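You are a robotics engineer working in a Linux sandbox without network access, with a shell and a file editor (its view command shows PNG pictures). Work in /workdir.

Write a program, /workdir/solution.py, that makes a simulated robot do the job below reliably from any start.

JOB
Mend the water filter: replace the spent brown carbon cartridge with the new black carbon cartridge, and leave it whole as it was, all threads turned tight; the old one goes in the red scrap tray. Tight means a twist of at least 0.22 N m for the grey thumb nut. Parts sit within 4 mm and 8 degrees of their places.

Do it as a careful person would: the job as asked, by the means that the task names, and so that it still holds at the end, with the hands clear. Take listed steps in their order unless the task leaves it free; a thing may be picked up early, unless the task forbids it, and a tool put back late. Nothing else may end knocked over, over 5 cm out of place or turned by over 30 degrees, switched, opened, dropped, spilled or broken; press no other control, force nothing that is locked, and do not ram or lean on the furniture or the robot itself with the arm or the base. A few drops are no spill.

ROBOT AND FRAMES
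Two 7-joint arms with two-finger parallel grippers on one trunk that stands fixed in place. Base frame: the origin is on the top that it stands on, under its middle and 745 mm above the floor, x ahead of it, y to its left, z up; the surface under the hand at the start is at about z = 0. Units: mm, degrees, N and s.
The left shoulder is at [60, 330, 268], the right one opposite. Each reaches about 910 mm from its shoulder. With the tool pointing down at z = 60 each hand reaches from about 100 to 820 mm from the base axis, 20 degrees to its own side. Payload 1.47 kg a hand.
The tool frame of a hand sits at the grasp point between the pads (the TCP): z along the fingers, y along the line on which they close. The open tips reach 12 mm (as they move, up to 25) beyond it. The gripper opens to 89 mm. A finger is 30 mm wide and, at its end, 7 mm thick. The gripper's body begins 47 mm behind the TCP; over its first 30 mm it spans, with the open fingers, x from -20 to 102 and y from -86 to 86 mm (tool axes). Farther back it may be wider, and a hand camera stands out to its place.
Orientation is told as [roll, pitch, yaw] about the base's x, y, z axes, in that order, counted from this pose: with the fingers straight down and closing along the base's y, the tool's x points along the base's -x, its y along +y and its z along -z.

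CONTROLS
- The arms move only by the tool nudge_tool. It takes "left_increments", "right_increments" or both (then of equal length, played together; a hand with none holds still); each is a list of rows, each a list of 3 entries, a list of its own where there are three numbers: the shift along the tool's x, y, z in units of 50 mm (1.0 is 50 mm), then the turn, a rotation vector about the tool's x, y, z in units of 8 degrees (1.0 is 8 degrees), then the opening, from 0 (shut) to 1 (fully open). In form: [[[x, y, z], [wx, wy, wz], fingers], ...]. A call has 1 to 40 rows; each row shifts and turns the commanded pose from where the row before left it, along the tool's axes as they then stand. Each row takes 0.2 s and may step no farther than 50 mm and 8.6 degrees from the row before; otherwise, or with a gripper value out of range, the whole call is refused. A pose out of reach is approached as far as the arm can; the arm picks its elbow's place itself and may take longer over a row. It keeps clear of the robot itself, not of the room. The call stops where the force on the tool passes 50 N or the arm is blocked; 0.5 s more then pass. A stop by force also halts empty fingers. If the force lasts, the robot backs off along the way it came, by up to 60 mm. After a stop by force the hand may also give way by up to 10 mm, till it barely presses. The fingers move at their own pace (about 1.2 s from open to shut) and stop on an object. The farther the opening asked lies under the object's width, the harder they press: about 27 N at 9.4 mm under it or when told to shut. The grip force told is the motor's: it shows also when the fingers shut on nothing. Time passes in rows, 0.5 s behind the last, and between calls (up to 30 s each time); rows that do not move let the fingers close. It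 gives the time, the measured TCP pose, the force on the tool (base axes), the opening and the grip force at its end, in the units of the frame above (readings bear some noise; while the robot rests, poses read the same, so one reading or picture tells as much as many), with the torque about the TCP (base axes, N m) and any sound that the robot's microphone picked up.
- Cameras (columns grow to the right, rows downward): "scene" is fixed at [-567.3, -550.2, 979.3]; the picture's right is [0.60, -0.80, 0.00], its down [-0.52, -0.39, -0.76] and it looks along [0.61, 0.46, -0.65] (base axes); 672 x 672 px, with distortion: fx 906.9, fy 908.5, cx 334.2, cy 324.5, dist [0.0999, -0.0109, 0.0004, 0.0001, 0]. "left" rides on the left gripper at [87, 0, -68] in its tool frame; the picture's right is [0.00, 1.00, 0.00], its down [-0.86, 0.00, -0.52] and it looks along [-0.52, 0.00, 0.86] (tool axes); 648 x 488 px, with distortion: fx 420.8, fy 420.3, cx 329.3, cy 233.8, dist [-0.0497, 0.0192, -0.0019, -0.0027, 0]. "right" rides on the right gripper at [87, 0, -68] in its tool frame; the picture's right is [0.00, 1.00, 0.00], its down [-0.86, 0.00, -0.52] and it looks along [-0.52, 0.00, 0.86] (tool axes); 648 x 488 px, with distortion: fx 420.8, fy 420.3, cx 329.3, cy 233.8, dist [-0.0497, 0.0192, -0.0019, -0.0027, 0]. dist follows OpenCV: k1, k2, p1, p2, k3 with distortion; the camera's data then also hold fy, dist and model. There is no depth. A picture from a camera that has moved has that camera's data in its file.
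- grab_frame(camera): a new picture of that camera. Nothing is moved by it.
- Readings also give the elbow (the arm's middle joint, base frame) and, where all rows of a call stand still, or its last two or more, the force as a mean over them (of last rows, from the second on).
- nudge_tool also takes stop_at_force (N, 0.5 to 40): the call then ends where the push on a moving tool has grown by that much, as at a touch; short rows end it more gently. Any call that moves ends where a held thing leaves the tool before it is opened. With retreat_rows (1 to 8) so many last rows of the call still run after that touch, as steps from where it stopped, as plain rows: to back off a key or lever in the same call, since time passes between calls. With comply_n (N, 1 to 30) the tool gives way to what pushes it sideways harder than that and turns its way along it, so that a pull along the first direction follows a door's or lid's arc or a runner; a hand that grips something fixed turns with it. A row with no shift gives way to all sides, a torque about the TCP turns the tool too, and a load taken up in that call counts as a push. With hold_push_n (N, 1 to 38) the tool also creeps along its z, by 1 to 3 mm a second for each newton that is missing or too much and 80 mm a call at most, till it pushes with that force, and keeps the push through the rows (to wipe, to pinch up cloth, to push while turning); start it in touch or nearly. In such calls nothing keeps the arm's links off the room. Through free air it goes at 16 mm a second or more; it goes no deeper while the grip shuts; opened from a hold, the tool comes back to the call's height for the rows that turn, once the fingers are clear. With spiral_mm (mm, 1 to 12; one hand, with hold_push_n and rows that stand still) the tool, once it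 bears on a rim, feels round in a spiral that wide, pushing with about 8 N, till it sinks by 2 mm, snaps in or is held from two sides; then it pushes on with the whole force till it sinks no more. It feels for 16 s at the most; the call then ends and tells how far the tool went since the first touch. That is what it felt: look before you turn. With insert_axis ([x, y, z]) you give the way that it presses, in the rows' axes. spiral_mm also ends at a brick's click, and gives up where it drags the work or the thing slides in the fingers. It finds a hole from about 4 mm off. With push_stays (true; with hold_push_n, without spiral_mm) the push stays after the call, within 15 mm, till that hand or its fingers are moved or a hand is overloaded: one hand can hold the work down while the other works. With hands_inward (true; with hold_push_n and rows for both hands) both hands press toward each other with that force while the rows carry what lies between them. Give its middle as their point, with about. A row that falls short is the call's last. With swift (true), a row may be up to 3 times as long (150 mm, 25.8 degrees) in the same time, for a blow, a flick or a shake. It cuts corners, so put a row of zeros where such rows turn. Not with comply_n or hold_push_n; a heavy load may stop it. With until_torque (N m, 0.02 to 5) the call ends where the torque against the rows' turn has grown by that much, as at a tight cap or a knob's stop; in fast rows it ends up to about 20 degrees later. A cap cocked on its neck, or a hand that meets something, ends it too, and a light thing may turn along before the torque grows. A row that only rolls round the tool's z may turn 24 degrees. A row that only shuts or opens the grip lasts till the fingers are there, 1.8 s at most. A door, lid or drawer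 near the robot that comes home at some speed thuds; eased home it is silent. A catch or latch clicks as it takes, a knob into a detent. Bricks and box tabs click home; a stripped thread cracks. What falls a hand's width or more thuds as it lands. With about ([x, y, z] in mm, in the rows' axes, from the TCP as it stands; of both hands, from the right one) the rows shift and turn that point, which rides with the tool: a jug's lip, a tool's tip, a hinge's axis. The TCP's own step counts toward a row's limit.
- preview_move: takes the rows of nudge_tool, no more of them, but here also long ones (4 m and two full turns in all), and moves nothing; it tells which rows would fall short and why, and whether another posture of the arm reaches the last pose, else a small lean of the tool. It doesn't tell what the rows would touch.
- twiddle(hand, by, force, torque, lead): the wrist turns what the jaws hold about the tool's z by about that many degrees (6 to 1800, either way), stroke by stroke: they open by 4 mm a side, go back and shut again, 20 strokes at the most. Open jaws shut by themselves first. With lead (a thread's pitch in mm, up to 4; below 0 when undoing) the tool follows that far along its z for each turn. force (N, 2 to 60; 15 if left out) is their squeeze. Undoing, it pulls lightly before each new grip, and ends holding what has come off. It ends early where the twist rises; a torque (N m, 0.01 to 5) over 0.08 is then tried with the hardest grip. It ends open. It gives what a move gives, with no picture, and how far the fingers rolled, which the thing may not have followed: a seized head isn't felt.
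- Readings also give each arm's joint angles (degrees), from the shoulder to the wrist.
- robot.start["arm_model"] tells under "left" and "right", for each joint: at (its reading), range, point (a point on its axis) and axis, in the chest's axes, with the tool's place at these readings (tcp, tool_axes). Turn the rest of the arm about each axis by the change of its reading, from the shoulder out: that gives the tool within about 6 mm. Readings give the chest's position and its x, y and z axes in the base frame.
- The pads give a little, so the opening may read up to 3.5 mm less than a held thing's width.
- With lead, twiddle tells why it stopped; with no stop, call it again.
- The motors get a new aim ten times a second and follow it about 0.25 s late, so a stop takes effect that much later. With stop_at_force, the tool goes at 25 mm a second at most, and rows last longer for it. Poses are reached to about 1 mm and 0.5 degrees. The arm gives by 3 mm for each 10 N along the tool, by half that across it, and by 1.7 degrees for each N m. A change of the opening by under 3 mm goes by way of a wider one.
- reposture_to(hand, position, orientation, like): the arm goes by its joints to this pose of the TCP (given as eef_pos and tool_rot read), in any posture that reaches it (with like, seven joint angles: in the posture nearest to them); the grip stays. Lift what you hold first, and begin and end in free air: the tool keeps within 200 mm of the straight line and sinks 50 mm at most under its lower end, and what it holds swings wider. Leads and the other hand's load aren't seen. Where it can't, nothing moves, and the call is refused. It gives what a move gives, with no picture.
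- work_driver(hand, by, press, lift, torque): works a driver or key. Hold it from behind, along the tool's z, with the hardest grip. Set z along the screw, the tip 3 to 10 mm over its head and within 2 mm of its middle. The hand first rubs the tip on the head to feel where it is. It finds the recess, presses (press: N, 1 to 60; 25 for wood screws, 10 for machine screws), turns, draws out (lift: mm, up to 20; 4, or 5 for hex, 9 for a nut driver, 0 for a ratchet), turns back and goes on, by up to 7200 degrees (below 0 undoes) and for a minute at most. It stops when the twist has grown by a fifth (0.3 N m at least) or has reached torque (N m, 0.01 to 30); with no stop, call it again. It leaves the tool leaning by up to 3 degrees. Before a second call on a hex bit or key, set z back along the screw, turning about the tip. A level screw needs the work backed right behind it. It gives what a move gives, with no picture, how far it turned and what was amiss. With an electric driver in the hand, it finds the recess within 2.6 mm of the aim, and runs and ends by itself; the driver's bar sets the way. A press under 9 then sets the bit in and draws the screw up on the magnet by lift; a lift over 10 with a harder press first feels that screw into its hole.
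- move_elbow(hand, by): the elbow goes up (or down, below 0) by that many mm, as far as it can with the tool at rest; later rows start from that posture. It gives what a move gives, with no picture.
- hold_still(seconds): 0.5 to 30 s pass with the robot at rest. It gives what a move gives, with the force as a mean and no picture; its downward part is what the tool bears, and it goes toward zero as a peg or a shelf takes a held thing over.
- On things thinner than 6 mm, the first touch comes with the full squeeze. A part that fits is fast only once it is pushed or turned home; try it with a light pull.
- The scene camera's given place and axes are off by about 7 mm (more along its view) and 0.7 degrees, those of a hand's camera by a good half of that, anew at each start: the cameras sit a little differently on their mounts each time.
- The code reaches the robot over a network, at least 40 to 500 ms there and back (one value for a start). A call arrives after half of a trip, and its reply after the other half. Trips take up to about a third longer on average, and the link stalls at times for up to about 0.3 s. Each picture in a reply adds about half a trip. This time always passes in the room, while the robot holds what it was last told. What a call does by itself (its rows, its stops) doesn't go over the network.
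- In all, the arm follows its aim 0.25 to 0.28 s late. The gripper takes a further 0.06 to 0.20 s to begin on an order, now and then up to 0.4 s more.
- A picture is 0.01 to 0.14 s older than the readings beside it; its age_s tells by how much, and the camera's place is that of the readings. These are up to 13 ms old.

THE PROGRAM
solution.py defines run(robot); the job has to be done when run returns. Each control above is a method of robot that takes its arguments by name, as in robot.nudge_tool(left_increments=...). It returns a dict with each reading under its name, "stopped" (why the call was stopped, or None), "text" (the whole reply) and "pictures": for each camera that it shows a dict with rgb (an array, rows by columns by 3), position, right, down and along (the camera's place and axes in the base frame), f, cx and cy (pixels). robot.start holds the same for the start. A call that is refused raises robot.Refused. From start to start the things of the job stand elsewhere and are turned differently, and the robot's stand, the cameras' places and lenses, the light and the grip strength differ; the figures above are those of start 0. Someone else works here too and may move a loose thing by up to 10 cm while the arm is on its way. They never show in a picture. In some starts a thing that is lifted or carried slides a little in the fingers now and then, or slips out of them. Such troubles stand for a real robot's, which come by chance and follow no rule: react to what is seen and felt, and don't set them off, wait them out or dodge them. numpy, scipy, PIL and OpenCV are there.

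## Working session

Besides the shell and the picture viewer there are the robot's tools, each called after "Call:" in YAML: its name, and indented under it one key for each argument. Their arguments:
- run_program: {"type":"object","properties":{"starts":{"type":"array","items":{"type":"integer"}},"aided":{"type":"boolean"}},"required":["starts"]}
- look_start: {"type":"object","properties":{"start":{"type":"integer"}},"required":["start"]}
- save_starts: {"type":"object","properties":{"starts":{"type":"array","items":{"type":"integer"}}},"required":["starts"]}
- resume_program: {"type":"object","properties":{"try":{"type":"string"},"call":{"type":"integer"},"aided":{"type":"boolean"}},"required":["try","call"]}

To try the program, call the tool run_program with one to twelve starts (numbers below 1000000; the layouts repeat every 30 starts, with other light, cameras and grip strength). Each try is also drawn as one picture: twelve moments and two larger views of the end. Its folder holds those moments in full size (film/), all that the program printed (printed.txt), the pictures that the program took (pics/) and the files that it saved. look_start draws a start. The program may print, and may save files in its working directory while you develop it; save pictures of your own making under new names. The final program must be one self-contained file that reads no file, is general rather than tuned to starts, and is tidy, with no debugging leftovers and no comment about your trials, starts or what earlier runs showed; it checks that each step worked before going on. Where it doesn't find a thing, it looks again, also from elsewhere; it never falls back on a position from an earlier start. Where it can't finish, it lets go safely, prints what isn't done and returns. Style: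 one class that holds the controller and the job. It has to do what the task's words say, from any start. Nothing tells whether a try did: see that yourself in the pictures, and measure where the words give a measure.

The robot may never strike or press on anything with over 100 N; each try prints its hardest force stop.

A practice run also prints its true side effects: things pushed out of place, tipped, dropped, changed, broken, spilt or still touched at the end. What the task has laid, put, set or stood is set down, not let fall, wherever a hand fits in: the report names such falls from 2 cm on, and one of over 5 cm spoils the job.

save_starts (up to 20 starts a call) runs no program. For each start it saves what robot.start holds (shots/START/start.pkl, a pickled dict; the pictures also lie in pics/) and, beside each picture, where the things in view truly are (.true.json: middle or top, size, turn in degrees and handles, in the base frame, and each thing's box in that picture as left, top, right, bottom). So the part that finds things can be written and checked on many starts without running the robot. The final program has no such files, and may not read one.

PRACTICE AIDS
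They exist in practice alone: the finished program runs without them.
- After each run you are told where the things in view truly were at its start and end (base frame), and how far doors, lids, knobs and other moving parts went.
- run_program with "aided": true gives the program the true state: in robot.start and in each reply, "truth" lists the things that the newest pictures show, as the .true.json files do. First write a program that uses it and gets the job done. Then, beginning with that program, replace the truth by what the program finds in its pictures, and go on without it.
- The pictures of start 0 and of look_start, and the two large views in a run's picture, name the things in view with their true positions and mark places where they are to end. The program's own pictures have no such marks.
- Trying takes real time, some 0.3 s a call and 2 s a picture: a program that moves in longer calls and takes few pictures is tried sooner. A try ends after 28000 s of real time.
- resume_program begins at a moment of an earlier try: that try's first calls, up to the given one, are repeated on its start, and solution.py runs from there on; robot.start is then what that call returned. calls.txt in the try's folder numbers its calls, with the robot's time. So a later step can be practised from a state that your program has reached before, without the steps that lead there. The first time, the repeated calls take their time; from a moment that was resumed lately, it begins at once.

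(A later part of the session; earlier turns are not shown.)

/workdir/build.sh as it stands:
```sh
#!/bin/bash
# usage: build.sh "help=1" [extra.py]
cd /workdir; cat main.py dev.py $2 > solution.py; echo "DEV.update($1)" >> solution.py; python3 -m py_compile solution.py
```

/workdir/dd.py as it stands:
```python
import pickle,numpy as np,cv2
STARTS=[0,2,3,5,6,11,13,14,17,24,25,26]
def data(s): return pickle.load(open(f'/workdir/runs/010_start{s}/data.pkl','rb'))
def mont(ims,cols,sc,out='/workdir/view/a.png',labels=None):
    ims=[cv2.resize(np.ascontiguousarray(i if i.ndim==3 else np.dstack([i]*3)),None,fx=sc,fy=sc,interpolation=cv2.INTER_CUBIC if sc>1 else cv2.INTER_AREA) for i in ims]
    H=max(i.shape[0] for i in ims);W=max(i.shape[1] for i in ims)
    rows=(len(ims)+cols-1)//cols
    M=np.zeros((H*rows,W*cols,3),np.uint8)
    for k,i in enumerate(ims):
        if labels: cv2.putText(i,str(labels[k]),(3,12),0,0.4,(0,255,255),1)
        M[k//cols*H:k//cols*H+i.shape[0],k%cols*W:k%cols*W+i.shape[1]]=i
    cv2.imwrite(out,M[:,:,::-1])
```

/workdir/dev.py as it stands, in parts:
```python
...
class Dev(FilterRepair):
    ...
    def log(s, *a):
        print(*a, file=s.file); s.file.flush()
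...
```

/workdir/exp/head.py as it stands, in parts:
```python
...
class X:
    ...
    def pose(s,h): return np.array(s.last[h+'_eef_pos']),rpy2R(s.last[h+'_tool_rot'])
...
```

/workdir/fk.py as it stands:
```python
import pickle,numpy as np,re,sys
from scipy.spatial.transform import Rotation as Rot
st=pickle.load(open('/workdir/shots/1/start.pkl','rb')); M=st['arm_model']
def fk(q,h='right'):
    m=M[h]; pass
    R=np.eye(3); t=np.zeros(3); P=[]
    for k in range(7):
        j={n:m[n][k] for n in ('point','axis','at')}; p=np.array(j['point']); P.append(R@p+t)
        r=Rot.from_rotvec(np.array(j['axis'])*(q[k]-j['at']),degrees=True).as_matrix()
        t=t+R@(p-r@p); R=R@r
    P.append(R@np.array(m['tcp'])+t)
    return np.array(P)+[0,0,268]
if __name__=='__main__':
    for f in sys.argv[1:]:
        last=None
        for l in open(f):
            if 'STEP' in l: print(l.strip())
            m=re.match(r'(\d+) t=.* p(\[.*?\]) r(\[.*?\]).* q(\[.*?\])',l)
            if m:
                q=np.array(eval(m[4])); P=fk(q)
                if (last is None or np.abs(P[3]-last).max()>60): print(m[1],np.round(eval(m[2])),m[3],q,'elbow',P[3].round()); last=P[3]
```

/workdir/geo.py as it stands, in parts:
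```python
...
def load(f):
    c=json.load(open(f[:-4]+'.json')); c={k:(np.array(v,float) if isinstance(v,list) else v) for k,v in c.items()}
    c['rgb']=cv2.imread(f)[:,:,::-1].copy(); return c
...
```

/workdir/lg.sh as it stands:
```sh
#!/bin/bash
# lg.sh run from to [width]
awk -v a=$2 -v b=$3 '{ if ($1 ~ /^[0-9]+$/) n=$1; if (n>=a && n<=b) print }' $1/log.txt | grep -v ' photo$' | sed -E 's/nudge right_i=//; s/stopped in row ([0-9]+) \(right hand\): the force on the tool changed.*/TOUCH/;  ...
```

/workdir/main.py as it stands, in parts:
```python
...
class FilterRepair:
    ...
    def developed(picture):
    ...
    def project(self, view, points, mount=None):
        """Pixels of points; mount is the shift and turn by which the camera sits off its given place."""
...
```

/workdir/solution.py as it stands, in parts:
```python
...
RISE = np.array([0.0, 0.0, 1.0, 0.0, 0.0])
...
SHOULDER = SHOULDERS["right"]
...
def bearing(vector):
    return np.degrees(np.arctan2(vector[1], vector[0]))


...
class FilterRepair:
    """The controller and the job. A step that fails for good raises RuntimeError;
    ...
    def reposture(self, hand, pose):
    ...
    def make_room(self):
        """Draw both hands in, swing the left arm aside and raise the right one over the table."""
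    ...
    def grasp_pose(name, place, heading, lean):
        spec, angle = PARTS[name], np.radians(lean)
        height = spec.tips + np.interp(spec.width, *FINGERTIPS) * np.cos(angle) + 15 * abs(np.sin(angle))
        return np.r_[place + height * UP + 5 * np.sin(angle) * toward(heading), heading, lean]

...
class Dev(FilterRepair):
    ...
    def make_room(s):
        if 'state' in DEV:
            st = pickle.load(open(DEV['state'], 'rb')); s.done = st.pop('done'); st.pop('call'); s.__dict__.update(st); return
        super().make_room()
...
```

View /workdir/runs/016_start55/film.png

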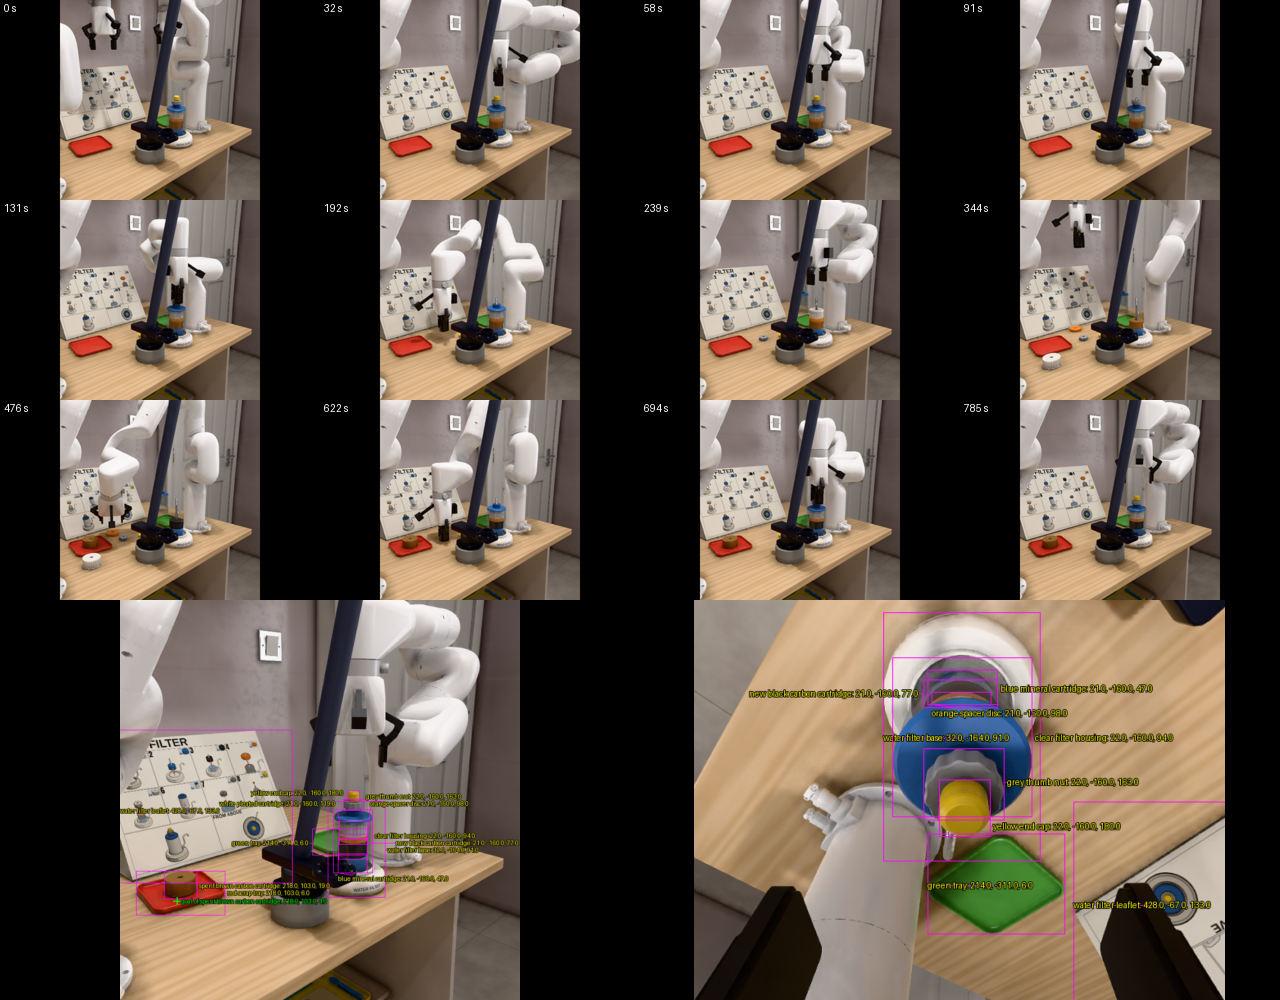

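```bash
cd /workdir && ./lg.sh runs/016_start77 205 240 250; cat > swv.py <<'E'
import re,sys,numpy as np
from fk import fk
def swivel(q):
    P=fk(q); S,E,W=P[1],P[3],P[5]
    u=(W-S)/np.linalg.norm(W-S); e=E-S; e-=u*(e@u); up=np.array([0,0,1.])-u*u[2]; up/=np.linalg.norm(up)
    return np.degrees(np.arctan2(e@np.cross(u,up),e@up)),np.linalg.norm(W-S),np.linalg.norm((W-S)[:2]),E
if __name__=='__main__':
  last=0
  for l in open(sys.argv[1]+'/log.txt'):
    if 'STEP' in l: print(l.strip())
    m=re.match(r'(\d+) t=.* p(\[.*?\]) r(\[.*?\]).* q(\[.*?\])',l)
    if m:
        q=np.array(eval(m[4])); s,d,h,E=swivel(q)
        if abs(s-last)>12: print(m[1],np.round(eval(m[2])),m[3],q,'swivel %.0f dist %.0f out %.0f'%(s,d,h),E.round()); last=s
E
python3 swv.py runs/016_start55; python3 -c "
from fk import *
import numpy as np
np.set_printoptions(suppress=True,precision=1)
m=M['right']
for k in m: print(k, np.array(m[k]) if k!='tool_axes' else m[k])
print(fk([0,0,0,0,0,0,0]))
"
```

```text
205 t=295/814 3 p[226.4,209.2,56.0] r[0,-35,32] F[-0.5,0.9,-1.0] T-0.01 w55.1 q[41,31,40,120,-87,40,-67] 
206 t=297/818 6 stop_at=4.0 p[226.7,209.8,40.4] r[0,-35,32] F[-0.9,0.0,0.7] T-0.02 w55.1 q[42,33,39,119,-90,40,-64] TOUCH
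207 t=298/823 1 p[226.0,209.3,40.2] r[0,-35,32] F[0.2,-1.1,0.2] T0.0 w73.1 q[42,33,39,120,-90,40,-64] 
208 t=300/825 3 p[225.6,209.1,70.3] r[0,-35,32] F[-0.1,-0.5,-0.8] T-0.05 w73.1 q[40,29,41,121,-85,40,-69] 
210 t=309/842 40 p[226.4,201.5,208.9] r[0,0,-76] F[-0.1,0.2,0.1] T0.02 w88.8 q[41,21,37,97,-14,66,-22] 
211 t=310/845 3 p[219.4,226.5,209.6] r[0,0,-76] F[0.7,-0.3,0.6] T0.01 w88.8 q[45,26,36,91,-16,69,-20] 
212 t=311/847 1 p[219.4,226.4,209.6] r[0,0,-76] F[0.4,0.2,0.0] T-0.01 w88.8 q[45,26,36,91,-16,69,-20] 
 TRAY [220. 228. 4.] [220.0,228.0,6.0]
215 t=313/855 3 p[231.0,211.1,180.1] r[0,0,-78] F[-0.2,-0.7,0.2] T0.01 w88.8 q[42,25,36,97,-16,63,-20] 
216 t=314/856 1 p[231.0,210.6,179.7] r[0,0,-78] F[0.0,-0.6,-0.3] T-0.02 w88.8 q[42,25,36,97,-16,63,-20] 
 PART old [227.8 210.1 4. ] true [228. 211. 4.] guess [229.4 211.5 4. ] tilt 0 q (0.96,0.93)
=== STEP 6 new install call 217
219 t=318/869 15 p[162.2,-45.5,249.2] r[0,0,-79] F[-0.4,0.6,0.1] T0.02 w88.8 q[38,-39,26,144,17,73,-47] 
220 t=319/870 1 p[162.2,-45.3,249.3] r[0,0,-79] F[-0.3,-0.4,-0.8] T-0.01 w88.8 q[38,-39,26,144,17,73,-47] 
 FILTER blue [159.7 -43.8 0. ] blue [159. -43. 32.] base [170.0,-38.0,91.0] -63.0
222 preview row 13,14 (row 13: the arm would meet the robot's body; short by 87.0 mm and 0.0 degrees; no clear posture reaches the last pose from here; it does with the tool turned by [-20.0,14.0,-17.0] degrees about the base axes)
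 to [ 46. -216. 36. 146. 35.]
223 preview row 12,13 (row 12: the arm would meet the robot's body; short by 12.0 mm and 0.0 degrees; no clear posture reaches the last pose from here; it does with the tool turned by [-20.0,14.0,-17.0] degrees about the base axes)
 to [ 46. -216. 36. 146. 35.]
224 preview row 12,13,14 (row 12: the arm would meet the robot's body; short by 67.0 mm and 0.0 degrees; no clear posture reaches the last pose from here; it does with the tool turned by [-20.0,-14.0,17.0] degrees about the base axes)
 to [ 51. -216. 36. 36. 35.]
225 preview row 12,13,14 (row 12: the arm would meet the robot's body; short by 65.0 mm and 0.0 degrees; no clear posture reaches the last pose from here; it does with the tool turned by [-20.0,-14.0,17.0] degrees about the base axes)
 to [ 51. -216. 36. 36. 35.]
226 preview row 11,12,13 (row 11: the arm would meet the robot's body; short by 66.0 mm and 0.0 degrees; no clear posture reaches the last pose from here; it does with the tool turned by [-20.0,-14.0,17.0] degrees about the base axes)
 to [ 51. -216. 36. 36. 35.]
227 preview row 13,14,15 (row 13: the arm would meet the robot's body; short by 76.0 mm and 0.0 degrees; no clear posture reaches the last pose from here; it does with the tool turned by [-20.0,-14.0,17.0] degrees about the base axes)
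 to [ 51. -216. 36. 36. 35.]
228 preview row 8,9,10 (row 8: the arm would meet the robot's body; short by 3.0 mm and 0.0 degrees; no clear posture reaches the last pose from here; it does with the tool turned by [-20.0,-14.0,17.0] degrees about the base axes)
 to [ 51. -216. 36. 36. 35.]
229 preview row 11,12,13 (row 11: the arm would meet the robot's body; short by 6.0 mm and 0.0 degrees; no clear posture reaches the last pose from here; it does with the tool turned by [-20.0,-14.0,17.0] degrees about the base axes)
 to [ 51. -216. 36. 36. 35.]
230 preview row 11,12,13 (row 11: the arm would meet the robot's body; short by 5.0 mm and 0.0 degrees; no clear posture reaches the last pose from here; it does with the tool turned by [-20.0,-14.0,17.0] degrees about the base axes)
 to [ 51. -216. 36. 36. 35.]
231 preview row 10,11,12 (row 10: the arm would meet the robot's body; short by 4.0 mm and 0.0 degrees; no clear posture reaches the last pose from here; it does with the tool turned by [-20.0,-14.0,17.0] degrees about the base axes)
 to [ 51. -216. 36. 36. 35.]
232 preview row 12,13,14 (row 12: the arm would meet the robot's body; short by 4.0 mm and 0.0 degrees; no clear posture reaches the last pose from here; it does with the tool turned by [-20.0,-14.0,17.0] degrees about the base axes)
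 to [ 51. -216. 36. 36. 35.]
233 t=322/898 1 p[162.2,-45.3,249.3] r[0,0,-79] F[0.5,0.0,0.2] T0.0 w88.8 q[38,-39,26,144,17,73,-47] 
234 t=323/900 3 p[161.4,-45.1,279.7] r[0,0,-79] F[-0.6,-0.4,0.1] T-0.01 w88.8 q[37,-40,25,139,16,78,-47] 
1 [ 362. -451.  430.] [0, 0, 0] [-55 -29  22 108  11  99 146] swivel -20 dist 479 out 250 [  19. -237.  548.]
3 [ 367. -339.  420.] [0, 31, -80] [   5  -23  -21  110   20  104 -111] swivel 13 dist 472 out 286 [  -7. -355.  557.]
14 [  23. -168.  320.] [0, 8, 30] [  56  -65   16  143   20  107 -143] swivel -46 dist 327 out 113 [ -89. -524.  438.]
22 [  23. -167.  245.] [0, 0, -37] [ 59 -78  25 158  24  98 -76] swivel -65 dist 253 out 115 [-101. -556.  375.]
26 [  23. -167.  245.] [0, 0, -118] [ 31 -92  32 156  35 112 -17] swivel -98 dist 263 out 140 [-207. -458.  302.]
30 [  24. -167.  245.] [0, 0, 161] [ 61 -77  24 158  23  97  88] swivel -62 dist 253 out 113 [ -92. -560.  381.]
=== STEP 0 cap park call 32
34 [  22. -160.  250.] [0, 0, -167] [ 70 -71  19 158  18  92  65] swivel -45 dist 253 out 110 [ -45. -569.  410.]
38 [  22. -160.  260.] [0, 0, -7] [124 -68 -13 156 -12  91 -54] swivel 32 dist 263 out 104 [ 211. -533.  425.]
49 [152. -89.  68.] [0, 0, -121] [ 98 -28 -36 169 -27  37  29] swivel 17 dist 196 out 190 [ 105. -425.  547.]
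=== STEP 1 nut park call 55
61 [  21. -160.  244.] [0, 0, -7] [143 -74 -24 158 -23  94 -39] swivel 56 dist 253 out 119 [ 287. -474.  395.]
72 [  22. -159.  184.] [0, 0, 58] [157 -88 -38 166 -39  98 -90] swivel 80 dist 212 out 132 [ 341. -414.  320.]
74 [  22. -160.  184.] [0, 0, 147] [ 84 -70  16 170  15  80 120] swivel -28 dist 191 out 105 [  19. -585.  416.]
76 [  21. -160.  185.] [0, 0, 58] [157 -88 -38 166 -39  99 -90] swivel 80 dist 212 out 132 [ 341. -414.  320.]
78 [  22. -160.  185.] [0, 0, 148] [ 84 -70  16 169  15  81 119] swivel -29 dist 196 out 105 [  19. -585.  416.]
80 [  22. -160.  187.] [0, 0, 58] [157 -88 -38 166 -39  99 -90] swivel 80 dist 212 out 132 [ 341. -414.  320.]
82 [  22. -160.  186.] [0, 0, 147] [ 84 -71  16 169  15  81 120] swivel -30 dist 196 out 103 [  18. -588.  411.]
84 [  21. -160.  187.] [0, 0, 58] [157 -88 -38 166 -39  99 -90] swivel 80 dist 212 out 132 [ 341. -414.  320.]
86 [  22. -160.  187.] [0, 0, 148] [ 84 -70  16 169  15  81 119] swivel -29 dist 196 out 105 [  19. -585.  416.]
88 [  21. -160.  188.] [0, 0, 58] [158 -88 -38 166 -38  99 -89] swivel 80 dist 212 out 132 [ 342. -409.  320.]
90 [  22. -160.  188.] [0, 0, 148] [ 84 -70  16 169  15  81 119] swivel -29 dist 196 out 105 [  19. -585.  416.]
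92 [  22. -160.  190.] [0, 0, 58] [158 -88 -38 165 -38 100 -89] swivel 81 dist 217 out 135 [ 342. -409.  320.]
94 [  22. -160.  189.] [0, 0, 148] [ 84 -70  16 169  15  81 119] swivel -29 dist 196 out 105 [  19. -585.  416.]
96 [  21. -160.  191.] [0, 0, 58] [157 -87 -37 165 -38  99 -90] swivel 79 dist 217 out 133 [ 340. -414.  325.]
98 [  22. -160.  192.] [0, 0, 147] [ 82 -71  17 168  16  82 118] swivel -32 dist 201 out 104 [   9. -586.  411.]
100 [  21. -160.  192.] [0, 0, 58] [157 -87 -37 165 -37  99 -90] swivel 79 dist 217 out 133 [ 340. -414.  325.]
102 [  22. -159.  192.] [0, 0, 148] [ 82 -71  17 168  16  82 118] swivel -32 dist 201 out 104 [   9. -586.  411.]
104 [  22. -159.  193.] [0, 0, 58] [157 -87 -37 165 -37  99 -90] swivel 79 dist 217 out 133 [ 340. -414.  325.]
110 [184. -24.  69.] [0, 0, -112] [147 -51 -82 151 -63  60  45] swivel 51 dist 288 out 284 [ 275. -408.  458.]
=== STEP 2 housing park call 116
122 [  22. -160.  229.] [0, 0, -7] [152 -80 -30 160 -29  98 -31] swivel 70 dist 242 out 127 [ 320. -439.  364.]
=== STEP 3 pleated park call 137
139 [  22. -160.  250.] [0, 0, -167] [ 98 -66   3 159   3  88  86] swivel -7 dist 248 out 100 [  92. -574.  435.]
143 [  57. -140.  249.] [0, 0, -37] [120 -66 -18 157 -17  88 -31] swivel 37 dist 258 out 122 [ 198. -536.  433.]
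144 [  20. -159.  186.] [0, -35, -37] [ 93 -32  26 152  -4  88 -30] swivel -16 dist 283 out 235 [  43. -446.  542.]
154 [101. 150.  74.] [0, 0, 127] [ 48  20  38 125 -18  41 151] swivel 12 dist 410 out 407 [ 129. -205.  529.]
156 [ 91. 167.  77.] [0, -35, 147] [ 11  36  66 134   4  20  99] swivel 32 dist 370 out 370 [ 237. -247.  492.]
=== STEP 4 spacer park call 162
177 [  19. -158.  225.] [0, -35, -27] [  2  50 135 146 -30 112   5] swivel 45 dist 313 out 240 [ 259. -286.  485.]
183 [ 300. -100.  325.] [0, 0, -125] [-37  75 134 122 -51 116  45] swivel 94 dist 423 out 294 [ 301. -465.  379.]
186 [ 300. -100.  201.] [0, 0, -46] [-34 100 126 137 -69 122 -28] swivel 112 dist 356 out 306 [ 327. -459.  247.]
191 [299. -98. 203.] [0, -1, -46] [-41  88 122 138 -65 110 -32] swivel 97 dist 351 out 300 [ 309. -488.  306.]
193 [296. -96. 380.] [1, 0, -135] [-48  57 135 114 -40 110  44] swivel 73 dist 456 out 283 [ 239. -473.  459.]
194 [ 300. -101.  380.] [0, 0, -135] [ 42 -27   2 118   1  90  -2] swivel -2 dist 440 out 258 [  -5. -386.  553.]
=== STEP 5 old scrap call 210
212 [  20. -160.  250.] [0, 0, -17] [ 82 -68  13 158  12  89 -76] swivel -30 dist 253 out 105 [  13. -578.  425.]
227 [219. 107.  80.] [0, -29, -100] [66 32  7 97 -7 80 -4] swivel 4 dist 519 out 515 [ 135. -145.  489.]
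=== STEP 6 new install call 242
244 [  21. -160.  249.] [0, 0, -107] [ 71 -71  19 158  18  92   5] swivel -45 dist 253 out 110 [ -41. -571.  410.]
248 [ 198. -194.   81.] [0, -35, -116] [ 49  -8   4 153  -7  69  -8] swivel -1 dist 278 out 271 [  65. -319.  565.]
256 [  14. -144.  238.] [0, -35, -27] [ 77 -43  40 146   0  94 -50] swivel -35 dist 313 out 241 [ -11. -488.  510.]
=== STEP 7 spacer install call 267
273 [261. -23.  74.] [0, -35, -34] [ 67   6   7 141 -44  54 -40] swivel 1 dist 337 out 334 [  86. -252.  554.]
284 [  18. -158.  230.] [0, -35, -27] [ 72 -50  45 149   4  94 -56] swivel -44 dist 298 out 233 [ -37. -509.  485.]
=== STEP 8 pleated install call 291
297 [ 300. -100.  288.] [0, -32, 147] [ 33 -18  -8 127  25  88  55] swivel 3 dist 401 out 309 [  30. -359.  563.]
313 [  19. -159.  237.] [0, -35, 3] [ 90 -60  39 156  -1  88 -75] swivel -49 dist 263 out 189 [  27. -563.  450.]
=== STEP 9 housing install call 326
328 [  21. -160.  250.] [0, 0, 13] [ 94 -67   6 159   5  88 -97] swivel -14 dist 248 out 99 [  72. -579.  431.]
332 [ 344. -408.  196.] [0, 0, 165] [  1 -35 -15 152 -10  62   9] swivel 11 dist 283 out 220 [ -66. -346.  537.]
340 [  20. -160.  337.] [0, 0, -7] [ 88 -61   7 142   6  99 -80] swivel -20 dist 332 out 102 [  46. -561.  456.]
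=== STEP 10 nut install call 348
354 [184. -24.  88.] [0, 0, -112] [ 59 -12   9 156   3  37  -3] swivel -2 dist 263 out 255 [  48. -335.  565.]
371 [  21. -160.  190.] [0, 0, 148] [ 51 -86  36 166  37  97  92] swivel -76 dist 212 out 128 [-146. -535.  331.]
373 [  22. -160.  190.] [1, 0, 58] [ 130  -74  -22  169  -21   84 -113] swivel 42 dist 196 out 106 [ 248. -523.  396.]
375 [  22. -160.  189.] [0, 0, 148] [ 54 -84  35 166  35  95  94] swivel -72 dist 212 out 127 [-133. -544.  341.]
377 [  22. -160.  188.] [0, 0, 58] [ 129  -73  -22  169  -20   84 -114] swivel 41 dist 196 out 108 [ 243. -524.  400.]
379 [  21. -160.  188.] [0, 0, 148] [ 54 -84  35 167  35  95  94] swivel -71 dist 206 out 124 [-133. -544.  341.]
381 [  22. -160.  187.] [1, 0, 58] [ 128  -74  -21  169  -20   83 -114] swivel 41 dist 196 out 104 [ 240. -530.  396.]
383 [  22. -160.  186.] [0, 0, 148] [ 55 -84  35 167  35  94  95] swivel -71 dist 206 out 124 [-129. -548.  341.]
385 [  22. -160.  186.] [0, 0, 58] [ 128  -73  -22  169  -20   83 -114] swivel 41 dist 196 out 108 [ 239. -527.  400.]
387 [  22. -160.  185.] [0, 0, 148] [ 54 -84  36 167  36  95  94] swivel -72 dist 206 out 127 [-134. -544.  341.]
389 [  22. -159.  185.] [0, 0, 58] [ 128  -73  -21  169  -20   83 -114] swivel 39 dist 196 out 106 [ 239. -528.  401.]
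391 [  21. -160.  184.] [0, 0, 148] [ 54 -84  36 167  36  95  94] swivel -72 dist 206 out 127 [-134. -544.  341.]
393 [  22. -160.  184.] [1, 0, 58] [ 128  -74  -21  170  -20   83 -114] swivel 40 dist 191 out 103 [ 240. -530.  396.]
395 [  22. -160.  183.] [0, 0, 148] [ 55 -84  36 167  36  94  95] swivel -72 dist 206 out 127 [-130. -547.  341.]
397 [  22. -160.  182.] [0, 0, 58] [ 127  -73  -21  170  -20   82 -115] swivel 38 dist 191 out 105 [ 235. -531.  401.]
399 [  21. -160.  181.] [0, 0, -177] [ 64 -78  31 168  30  88  67] swivel -58 dist 201 out 119 [ -86. -567.  373.]
400 [  22. -160.  181.] [0, 0, 148] [ 55 -84  36 168  36  94  94] swivel -70 dist 201 out 125 [-130. -547.  341.]
402 [  22. -160.  182.] [0, 0, 58] [ 128  -73  -22  170  -20   82 -114] swivel 40 dist 191 out 107 [ 239. -527.  400.]
404 [  22. -160.  181.] [0, 0, -54] [ 97 -69   5 171   5  78 -28] swivel -9 dist 186 out 97 [  87. -583.  422.]
=== STEP 11 cap install call 407
409 [  21. -159.  250.] [0, 0, -77] [ 88 -67   9 158   8  88 -11] swivel -21 dist 253 out 101 [  43. -579.  430.]
413 [152. -88.  87.] [0, 0, -120] [ 60 -29  11 169   8  40   4] swivel -6 dist 196 out 184 [   3. -409.  549.]
at [  62.1  -36.   -25.   126.1  -14.4   87.3 -137.9]
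range [[-175.  175.]
 [-116.  118.]
 [-175.  175.]
 [  -3.  181.]
 [-175.  175.]
 [ -95.  178.]
 [-175.  175.]]
point [[  60.  -330.     0. ]
 [  60.  -330.     0. ]
 [ -20.5 -482.1  237.1]
 [  17.1 -458.5  265.1]
 [ 286.3 -240.8  323.9]
 [ 286.3 -240.8  323.9]
 [ 342.6 -189.9  226.9]]
axis [[ 0.   0.   1. ]
 [-0.9  0.5  0. ]
 [-0.3 -0.5  0.8]
 [-0.6  0.7  0.2]
 [ 0.7  0.7 -0. ]
 [-0.7  0.7  0. ]
 [-0.  -0.  -1. ]]
slides [False False False False False False False]
tcp [ 342.6 -189.9   77.1]
tool_axes [[-1.0, -0.0003, 0.0004], [-0.0003, 1.0, -0.0001], [-0.0004, -0.0001, -1.0]]
[[  60.  -330.   268. ]
 [  60.  -330.   268. ]
 [  60.  -330.   561. ]
 [ 112.5 -330.   561. ]
 [  35.1 -330.   903.6]
 [  35.1 -330.   903.6]
 [ -40.9 -330.  1000.5]
 [ -40.9 -330.  1150.3]]
```

```bash
cd /workdir && python3 - <<'E'
import re,numpy as np
cur=None;D={}
for l in open('truth_all.txt'):
    if l.startswith('---'): cur=int(l.split()[1]); D[cur]={}
    else:
        m=re.match(r'\s+(.*?) (\[.*?\]) (\[.*?\]) (\S+)',l); D[cur][m[1]]=(np.array(eval(m[2])),float(m[4]))
S=np.array([60,-330])
for k,d in D.items():
    g=lambda n: d[n][0].round().astype(int).tolist() if n in d else None
    n=d.get('new black carbon cartridge')
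    f=d.get('yellow end cap')
    print(k,'new',g('new black carbon cartridge'),'dS',None if n is None else int(np.linalg.norm(n[0][:2]-S)),'filter',g('yellow end cap')[:2] if f else None,'dS',int(np.linalg.norm(f[0][:2]-S)) if f else None,'spout',int(d['water filter base'][1]+90) if 'water filter base' in d else None,'red',g('red scrap tray'),'green',g('green tray'),'leaf',g('water filter leaflet'))
E
```

```text
0 new [103, -221, 15] dS 117 filter [146, -8] dS 333 spout -18 red [261, 190, 6] green [247, -269, 6] leaf [478, 9, 133]
1 new [232, -242, 19] dS 193 filter [205, -39] dS 325 spout 12 red [261, 190, 6] green [232, -242, 6] leaf [469, 9, 133]
2 new [284, -329, 19] dS 224 filter [180, -87] dS 271 spout 20 red None green [250, -311, 6] leaf [478, -5, 133]
3 new [98, -97, 15] dS 236 filter [179, 56] dS 403 spout -18 red None green None leaf [474, 107, 133]
4 new [162, -240, 15] dS 136 filter [208, -31] dS 333 spout 31 red [265, 175, 6] green [262, -268, 6] leaf [498, 16, 133]
5 new [283, -292, 19] dS 226 filter [166, 22] dS 367 spout -67 red [274, 239, 6] green [252, -262, 6] leaf [495, 50, 133]
6 new [205, -312, 19] dS 146 filter [228, -116] dS 272 spout -16 red None green [238, -302, 6] leaf [495, -86, 133]
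7 new [167, -194, 15] dS 173 filter [183, -64] dS 293 spout -5 red [265, 156, 6] green [252, -260, 6] leaf [499, 15, 133]
8 new [296, -239, 19] dS 252 filter [185, 4] dS 356 spout 30 red [261, 221, 6] green [261, -219, 6] leaf [478, 70, 133]
9 new [210, -76, 15] dS 294 filter [181, 72] dS 419 spout -18 red [230, 283, 6] green None leaf [442, 80, 133]
10 new [164, -138, 15] dS 218 filter [130, 35] dS 371 spout 6 red [271, 282, 6] green [274, -180, 6] leaf [502, 33, 133]
11 new [201, -285, 19] dS 148 filter [130, -126] dS 215 spout 11 red [264, 150, 6] green [234, -310, 6] leaf [492, -18, 133]
12 new [32, -159, 15] dS 173 filter [205, -17] dS 344 spout -26 red [263, 234, 6] green None leaf [474, 68, 133]
13 new [25, -198, 15] dS 136 filter [166, 60] dS 404 spout -35 red [213, 261, 6] green [224, -144, 6] leaf [438, 119, 133]
14 new [78, -227, 15] dS 104 filter [193, 13] dS 367 spout -63 red [266, 205, 6] green [281, -259, 6] leaf [465, 68, 133]
15 new [257, -311, 19] dS 197 filter [208, -56] dS 311 spout -36 red [265, 156, 6] green [257, -311, 6] leaf [485, 29, 133]
16 new [110, -174, 15] dS 163 filter [199, -48] dS 314 spout 4 red [265, 222, 6] green [276, -230, 6] leaf [475, 10, 133]
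17 new [48, -216, 15] dS 114 filter [160, -43] dS 303 spout 27 red None green [219, -265, 6] leaf [407, 21, 133]
18 new [48, -196, 15] dS 134 filter [187, -13] dS 341 spout 37 red [214, 219, 6] green [228, -217, 6] leaf [439, 86, 133]
19 new [121, -193, 15] dS 149 filter [184, -10] dS 343 spout -34 red [261, 190, 6] green [261, -250, 6] leaf [469, -10, 133]
20 new [283, -229, 19] dS 244 filter [210, -31] dS 334 spout -14 red [270, 169, 6] green [262, -236, 6] leaf [492, -5, 133]
21 new [207, -243, 19] dS 170 filter [185, -43] dS 313 spout 40 red [261, 220, 6] green [231, -232, 6] leaf [479, -12, 133]
22 new [121, -240, 15] dS 108 filter [184, -52] dS 304 spout 38 red [266, 243, 6] green [263, -245, 6] leaf [463, -29, 133]
23 new [21, -151, 15] dS 183 filter [204, 35] dS 392 spout 32 red [262, 233, 6] green [275, -169, 6] leaf [492, 105, 133]
24 new [27, -143, 15] dS 189 filter [200, -139] dS 236 spout -5 red None green [213, -314, 6] leaf [426, -27, 133]
25 new [196, -195, 15] dS 191 filter [21, -159] dS 175 spout -20 red [218, 103, 6] green None leaf [428, -67, 133]
26 new [27, -199, 15] dS 135 filter [167, 26] dS 371 spout 51 red [211, 240, 6] green [220, -194, 6] leaf [412, 127, 133]
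27 new [289, -206, 19] dS 260 filter [219, -24] dS 344 spout 35 red [262, 238, 6] green [278, -233, 6] leaf [485, -27, 133]
28 new [213, -219, 19] dS 189 filter [183, -46] dS 309 spout 46 red [271, 220, 6] green [216, -229, 6] leaf [496, -11, 133]
29 new [128, -217, 15] dS 131 filter [187, -86] dS 275 spout 26 red None green None leaf [455, -63, 133]
```

```bash
cd /workdir && cat > x_pocket.py <<'E'

def run(robot):
    j=FilterRepair(robot); j.make_room(); j.reposture('right',np.array([230.,-170,330,45,0]))
    out=open('pocket.txt','w')
    for P in [(48,-216),(78,-227),(121,-240),(27,-199)]:
        o=bearing(np.array(P)-SHOULDER)
        for lean in (0,20,35,45,-35,-55):
            line=''
            rel=np.arange(-160,161,20) if lean<=0 else np.arange(-70,71,10)
            for r in rel:
                g=j.grasp_pose('new',np.r_[P,0.],o+r,lean)
                if lean<0 and abs(r)<100: continue
                top=g+120*RISE
                mid=np.r_[j.pose[:3],g[3:]]
                rows=j.rows([mid,top,g],80.,30.)
                t=robot.preview_move(right_increments=rows[:40])['text']
                c='R' if 'every row' in t else 'A' if 'another posture' in t else 'r' if ('%d'%len(rows)) not in t.split('(')[0] else '.'
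                line+=' %d%s'%(o+r,c); print(P,lean,int(o+r),len(rows),t[:330].replace('\n',' '),file=out)
            print(P,lean,line); out.flush()
E
./build.sh "" x_pocket.py; tail -3 solution.py
```

```text
                line+=' %d%s'%(o+r,c); print(P,lean,int(o+r),len(rows),t[:330].replace('\n',' '),file=out)
            print(P,lean,line); out.flush()
DEV.update()
```

Call:
run_program:
  starts: [77]

```text
start 77: the program ran to its end; ended at 59 s after 316 calls; force stops 0; side effects: none; picture: runs/017_start77/film.png
truly, at the start (base frame, mm): water filter base middle [170.0, -38.0, 91.0], turned -63.0 degrees; blue mineral cartridge middle [160.0, -43.0, 47.0], turned -63.0 degrees; new black carbon cartridge middle [48.0, -216.0, 15.0], turned 135.0 degrees; orange spacer disc middle [160.0, -43.0, 98.0], turned -63.0 degrees; white pleated cartridge middle [160.0, -43.0, 119.0], turned -63.0 degrees; clear filter housing middle [160.0, -43.0, 94.0], turned -63.0 degrees; grey thumb nut middle [160.0, -43.0, 163.0], turned -63.0 degrees; yellow end cap middle [160.0, -43.0, 180.0], turned -63.0 degrees; spent brown carbon cartridge middle [160.0, -43.0, 77.0], turned -63.0 degrees; purifier scrap top [220.0, 228.0, 4.0], turned -92.0 degrees; water filter leaflet middle [407.0, 21.0, 133.0], turned -88.0 degrees; green tray middle [219.0, -265.0, 6.0], turned -89.0 degrees; red scrap tray middle [220.0, 228.0, 6.0], turned -92.0 degrees
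truly, at the end (base frame, mm): water filter base middle [170.0, -38.0, 91.0], turned -63.0 degrees; blue mineral cartridge middle [160.0, -43.0, 47.0], turned -63.0 degrees; new black carbon cartridge middle [48.0, -216.0, 15.0], turned 135.0 degrees; orange spacer disc middle [160.0, -43.0, 98.0], turned -63.0 degrees; white pleated cartridge middle [160.0, -43.0, 119.0], turned -63.0 degrees; clear filter housing middle [160.0, -43.0, 94.0], turned -63.0 degrees; grey thumb nut middle [160.0, -43.0, 163.0], turned -63.0 degrees; yellow end cap middle [160.0, -43.0, 180.0], turned -63.0 degrees; spent brown carbon cartridge middle [160.0, -43.0, 77.0], turned -63.0 degrees; purifier scrap top [220.0, 228.0, 4.0], turned -92.0 degrees; green tray middle [219.0, -265.0, 6.0], turned -89.0 degrees; water filter leaflet middle [407.0, 21.0, 133.0], turned -88.0 degrees
(48, -216) 0  -63. -43. -23. -3. 16. 36. 56. 76. 96. 116. 136. 156. 176. 196. 216. 236. 256.
(48, -216) 20  26. 36. 46A 56R 66R 76R 86R 96R 106R 116R 126R 136. 146. 156. 166.
(48, -216) 35  26. 36. 46. 56R 66R 76R 86R 96R 106R 116R 126R 136. 146. 156. 166.
(48, -216) 45  26. 36. 46R 56R 66R 76R 86R 96R 106. 116. 126R 136. 146. 156. 166.
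(48, -216) -35  -63R -43. -23. -3. 196. 216. 236R 256A
(48, -216) -55  -63. -43. -23. -3. 196. 216. 236R 256R
(78, -227) 0  -79. -59. -39. -19. 0. 20. 40. 60. 80. 100. 120. 140. 160. 180. 200. 220. 240.
(78, -227) 20  10. 20. 30. 40. 50. 60R 70R 80R 90R 100R 110R 120. 130. 140. 150.
(78, -227) 35  10. 20. 30. 40. 50. 60R 70R 80R 90R 100R 110R 120. 130. 140. 150.
(78, -227) 45  10. 20. 30. 40. 50. 60R 70R 80R 90R 100R 110R 120. 130. 140. 150.
(78, -227) -35  -79A -59. -39. -19. 180. 200. 220. 240A
(78, -227) -55  -79R -59. -39. -19. 180. 200. 220. 240R
(121, -240) 0  -104. -84. -64. -44. -24. -4. 15. 35. 55. 75. 95. 115. 135. 155. 175. 195. 215.
(121, -240) 20  -14. -4. 5. 15. 25. 35R 45R 55R 65R 75R 85R 95R 105. 115. 125.
(121, -240) 35  -14. -4. 5. 15. 25. 35R 45R 55R 65R 75R 85R 95R 105. 115. 125.
(121, -240) 45  -14. -4. 5. 15. 25. 35R 45R 55R 65R 75R 85R 95R 105. 115. 125.
(121, -240) -35  -104R -84R -64. -44. 155. 175. 195. 215A
(121, -240) -55  -104R -84R -64. -44. 155. 175. 195. 215R
(27, -199) 0  -55. -35A -15. 4. 24. 44A 64A 84A 104A 124A 144A 164. 184. 204. 224A 244A 264.
(27, -199) 20  34R 44R 54R 64R 74R 84R 94R 104R 114R 124R 134R 144R 154R 164A 174.
(27, -199) 35  34R 44R 54R 64R 74R 84R 94R 104R 114R 124R 134R 144R 154R 164R 174.
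(27, -199) 45  34R 44R 54R 64R 74R 84R 94. 104. 114. 124A 134R 144R 154R 164R 174A
(27, -199) -35  -55R -35R -15R 4. 204R 224R 244R 264R
(27, -199) -55  -55A -35R -15R 4. 204R 224R 244R 264A
```

```bash
cd /workdir && cat geo.py | head -40; ls shots | head -40; python3 - <<'E'
import geo,cv2,numpy as np,glob
from dd import mont
ims=[]
for s in [0,1,2,3,4,5]:
    f=glob.glob(f'shots/{s}/pics/*scene.png')[0]; p=geo.load(f); im=p['rgb'].copy()
    from main import *
    j=FilterRepair.__new__(FilterRepair); j.mount=np.zeros(6); v=j.developed(p)
    for x,col in ((0,(255,0,0)),(-50,(0,255,0))):
        P=np.array([[x,0,z] for z in range(0,701,50)],float)
        for a in j.project(v,P): cv2.circle(im,tuple(a.round().astype(int)),3,col,-1)
    print(s,v.place.round())
    ims.append(cv2.resize(im,(448,448)))
cv2.imwrite('view/a.png',np.vstack([np.hstack(ims[:3]),np.hstack(ims[3:])])[...,::-1])
E
```

```text
import json,cv2,numpy as np
def load(f):
    c=json.load(open(f[:-4]+'.json')); c={k:(np.array(v,float) if isinstance(v,list) else v) for k,v in c.items()}
    c['rgb']=cv2.imread(f)[:,:,::-1].copy(); return c
def K(c): return np.array([[c['f'],0,c['cx']],[0,c['fy'],c['cy']],[0,0,1.]])
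def Rc(c): return np.array([c['right'],c['down'],c['along']])
def proj(c,P):
    q=(np.atleast_2d(P)-c['position'])@Rc(c).T
    return cv2.projectPoints(q.reshape(-1,1,3),np.zeros(3),np.zeros(3),K(c),c['dist'])[0].reshape(-1,2)
def ray(c,uv):
    n=cv2.undistortPoints(np.array(uv,float).reshape(-1,1,2),K(c),c['dist']).reshape(-1,2)
    return np.c_[n,np.ones(len(n))]@Rc(c)
def planeview(c,o,a,b,ra,rb,s=2.):
    A=np.arange(ra[0],ra[1],1/s);B=np.arange(rb[1],rb[0],-1/s)
    P=o+A[None,:,None]*a+B[:,None,None]*b
    uv=proj(c,P.reshape(-1,3)).reshape(len(B),len(A),2).astype(np.float32)
    im=cv2.remap(c['rgb'][:,:,::-1].copy(),uv[...,0],uv[...,1],cv2.INTER_CUBIC)
    st=20 if ra[1]-ra[0]<400 else 100
    for v in range(int(np.ceil(ra[0]/st))*st,int(ra[1]),st):
        x=int((v-ra[0])*s); im[::4,x]=(0,255,0); cv2.putText(im,str(v),(x+1,10),0,0.33,(0,0,255),1)
    for v in range(int(np.ceil(rb[0]/st))*st,int(rb[1]),st):
        y=min(im.shape[0]-1,int((rb[1]-v)*s)); im[y,::4]=(0,255,0); cv2.putText(im,str(v),(1,y-1),0,0.33,(0,0,255),1)
    return im
0
1
10
11
12
13
14
15
16
17
18
19
2
20
21
22
23
24
25
26
27
28
29
3
4
5
6
7
8
9
0 [-567. -550.  979.]
1 [  -78. -1058.   580.]
2 [-914. -970.  822.]
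3 [-508. -385.  514.]
4 [-318. -505.  605.]
5 [-236.  436.  833.]
```

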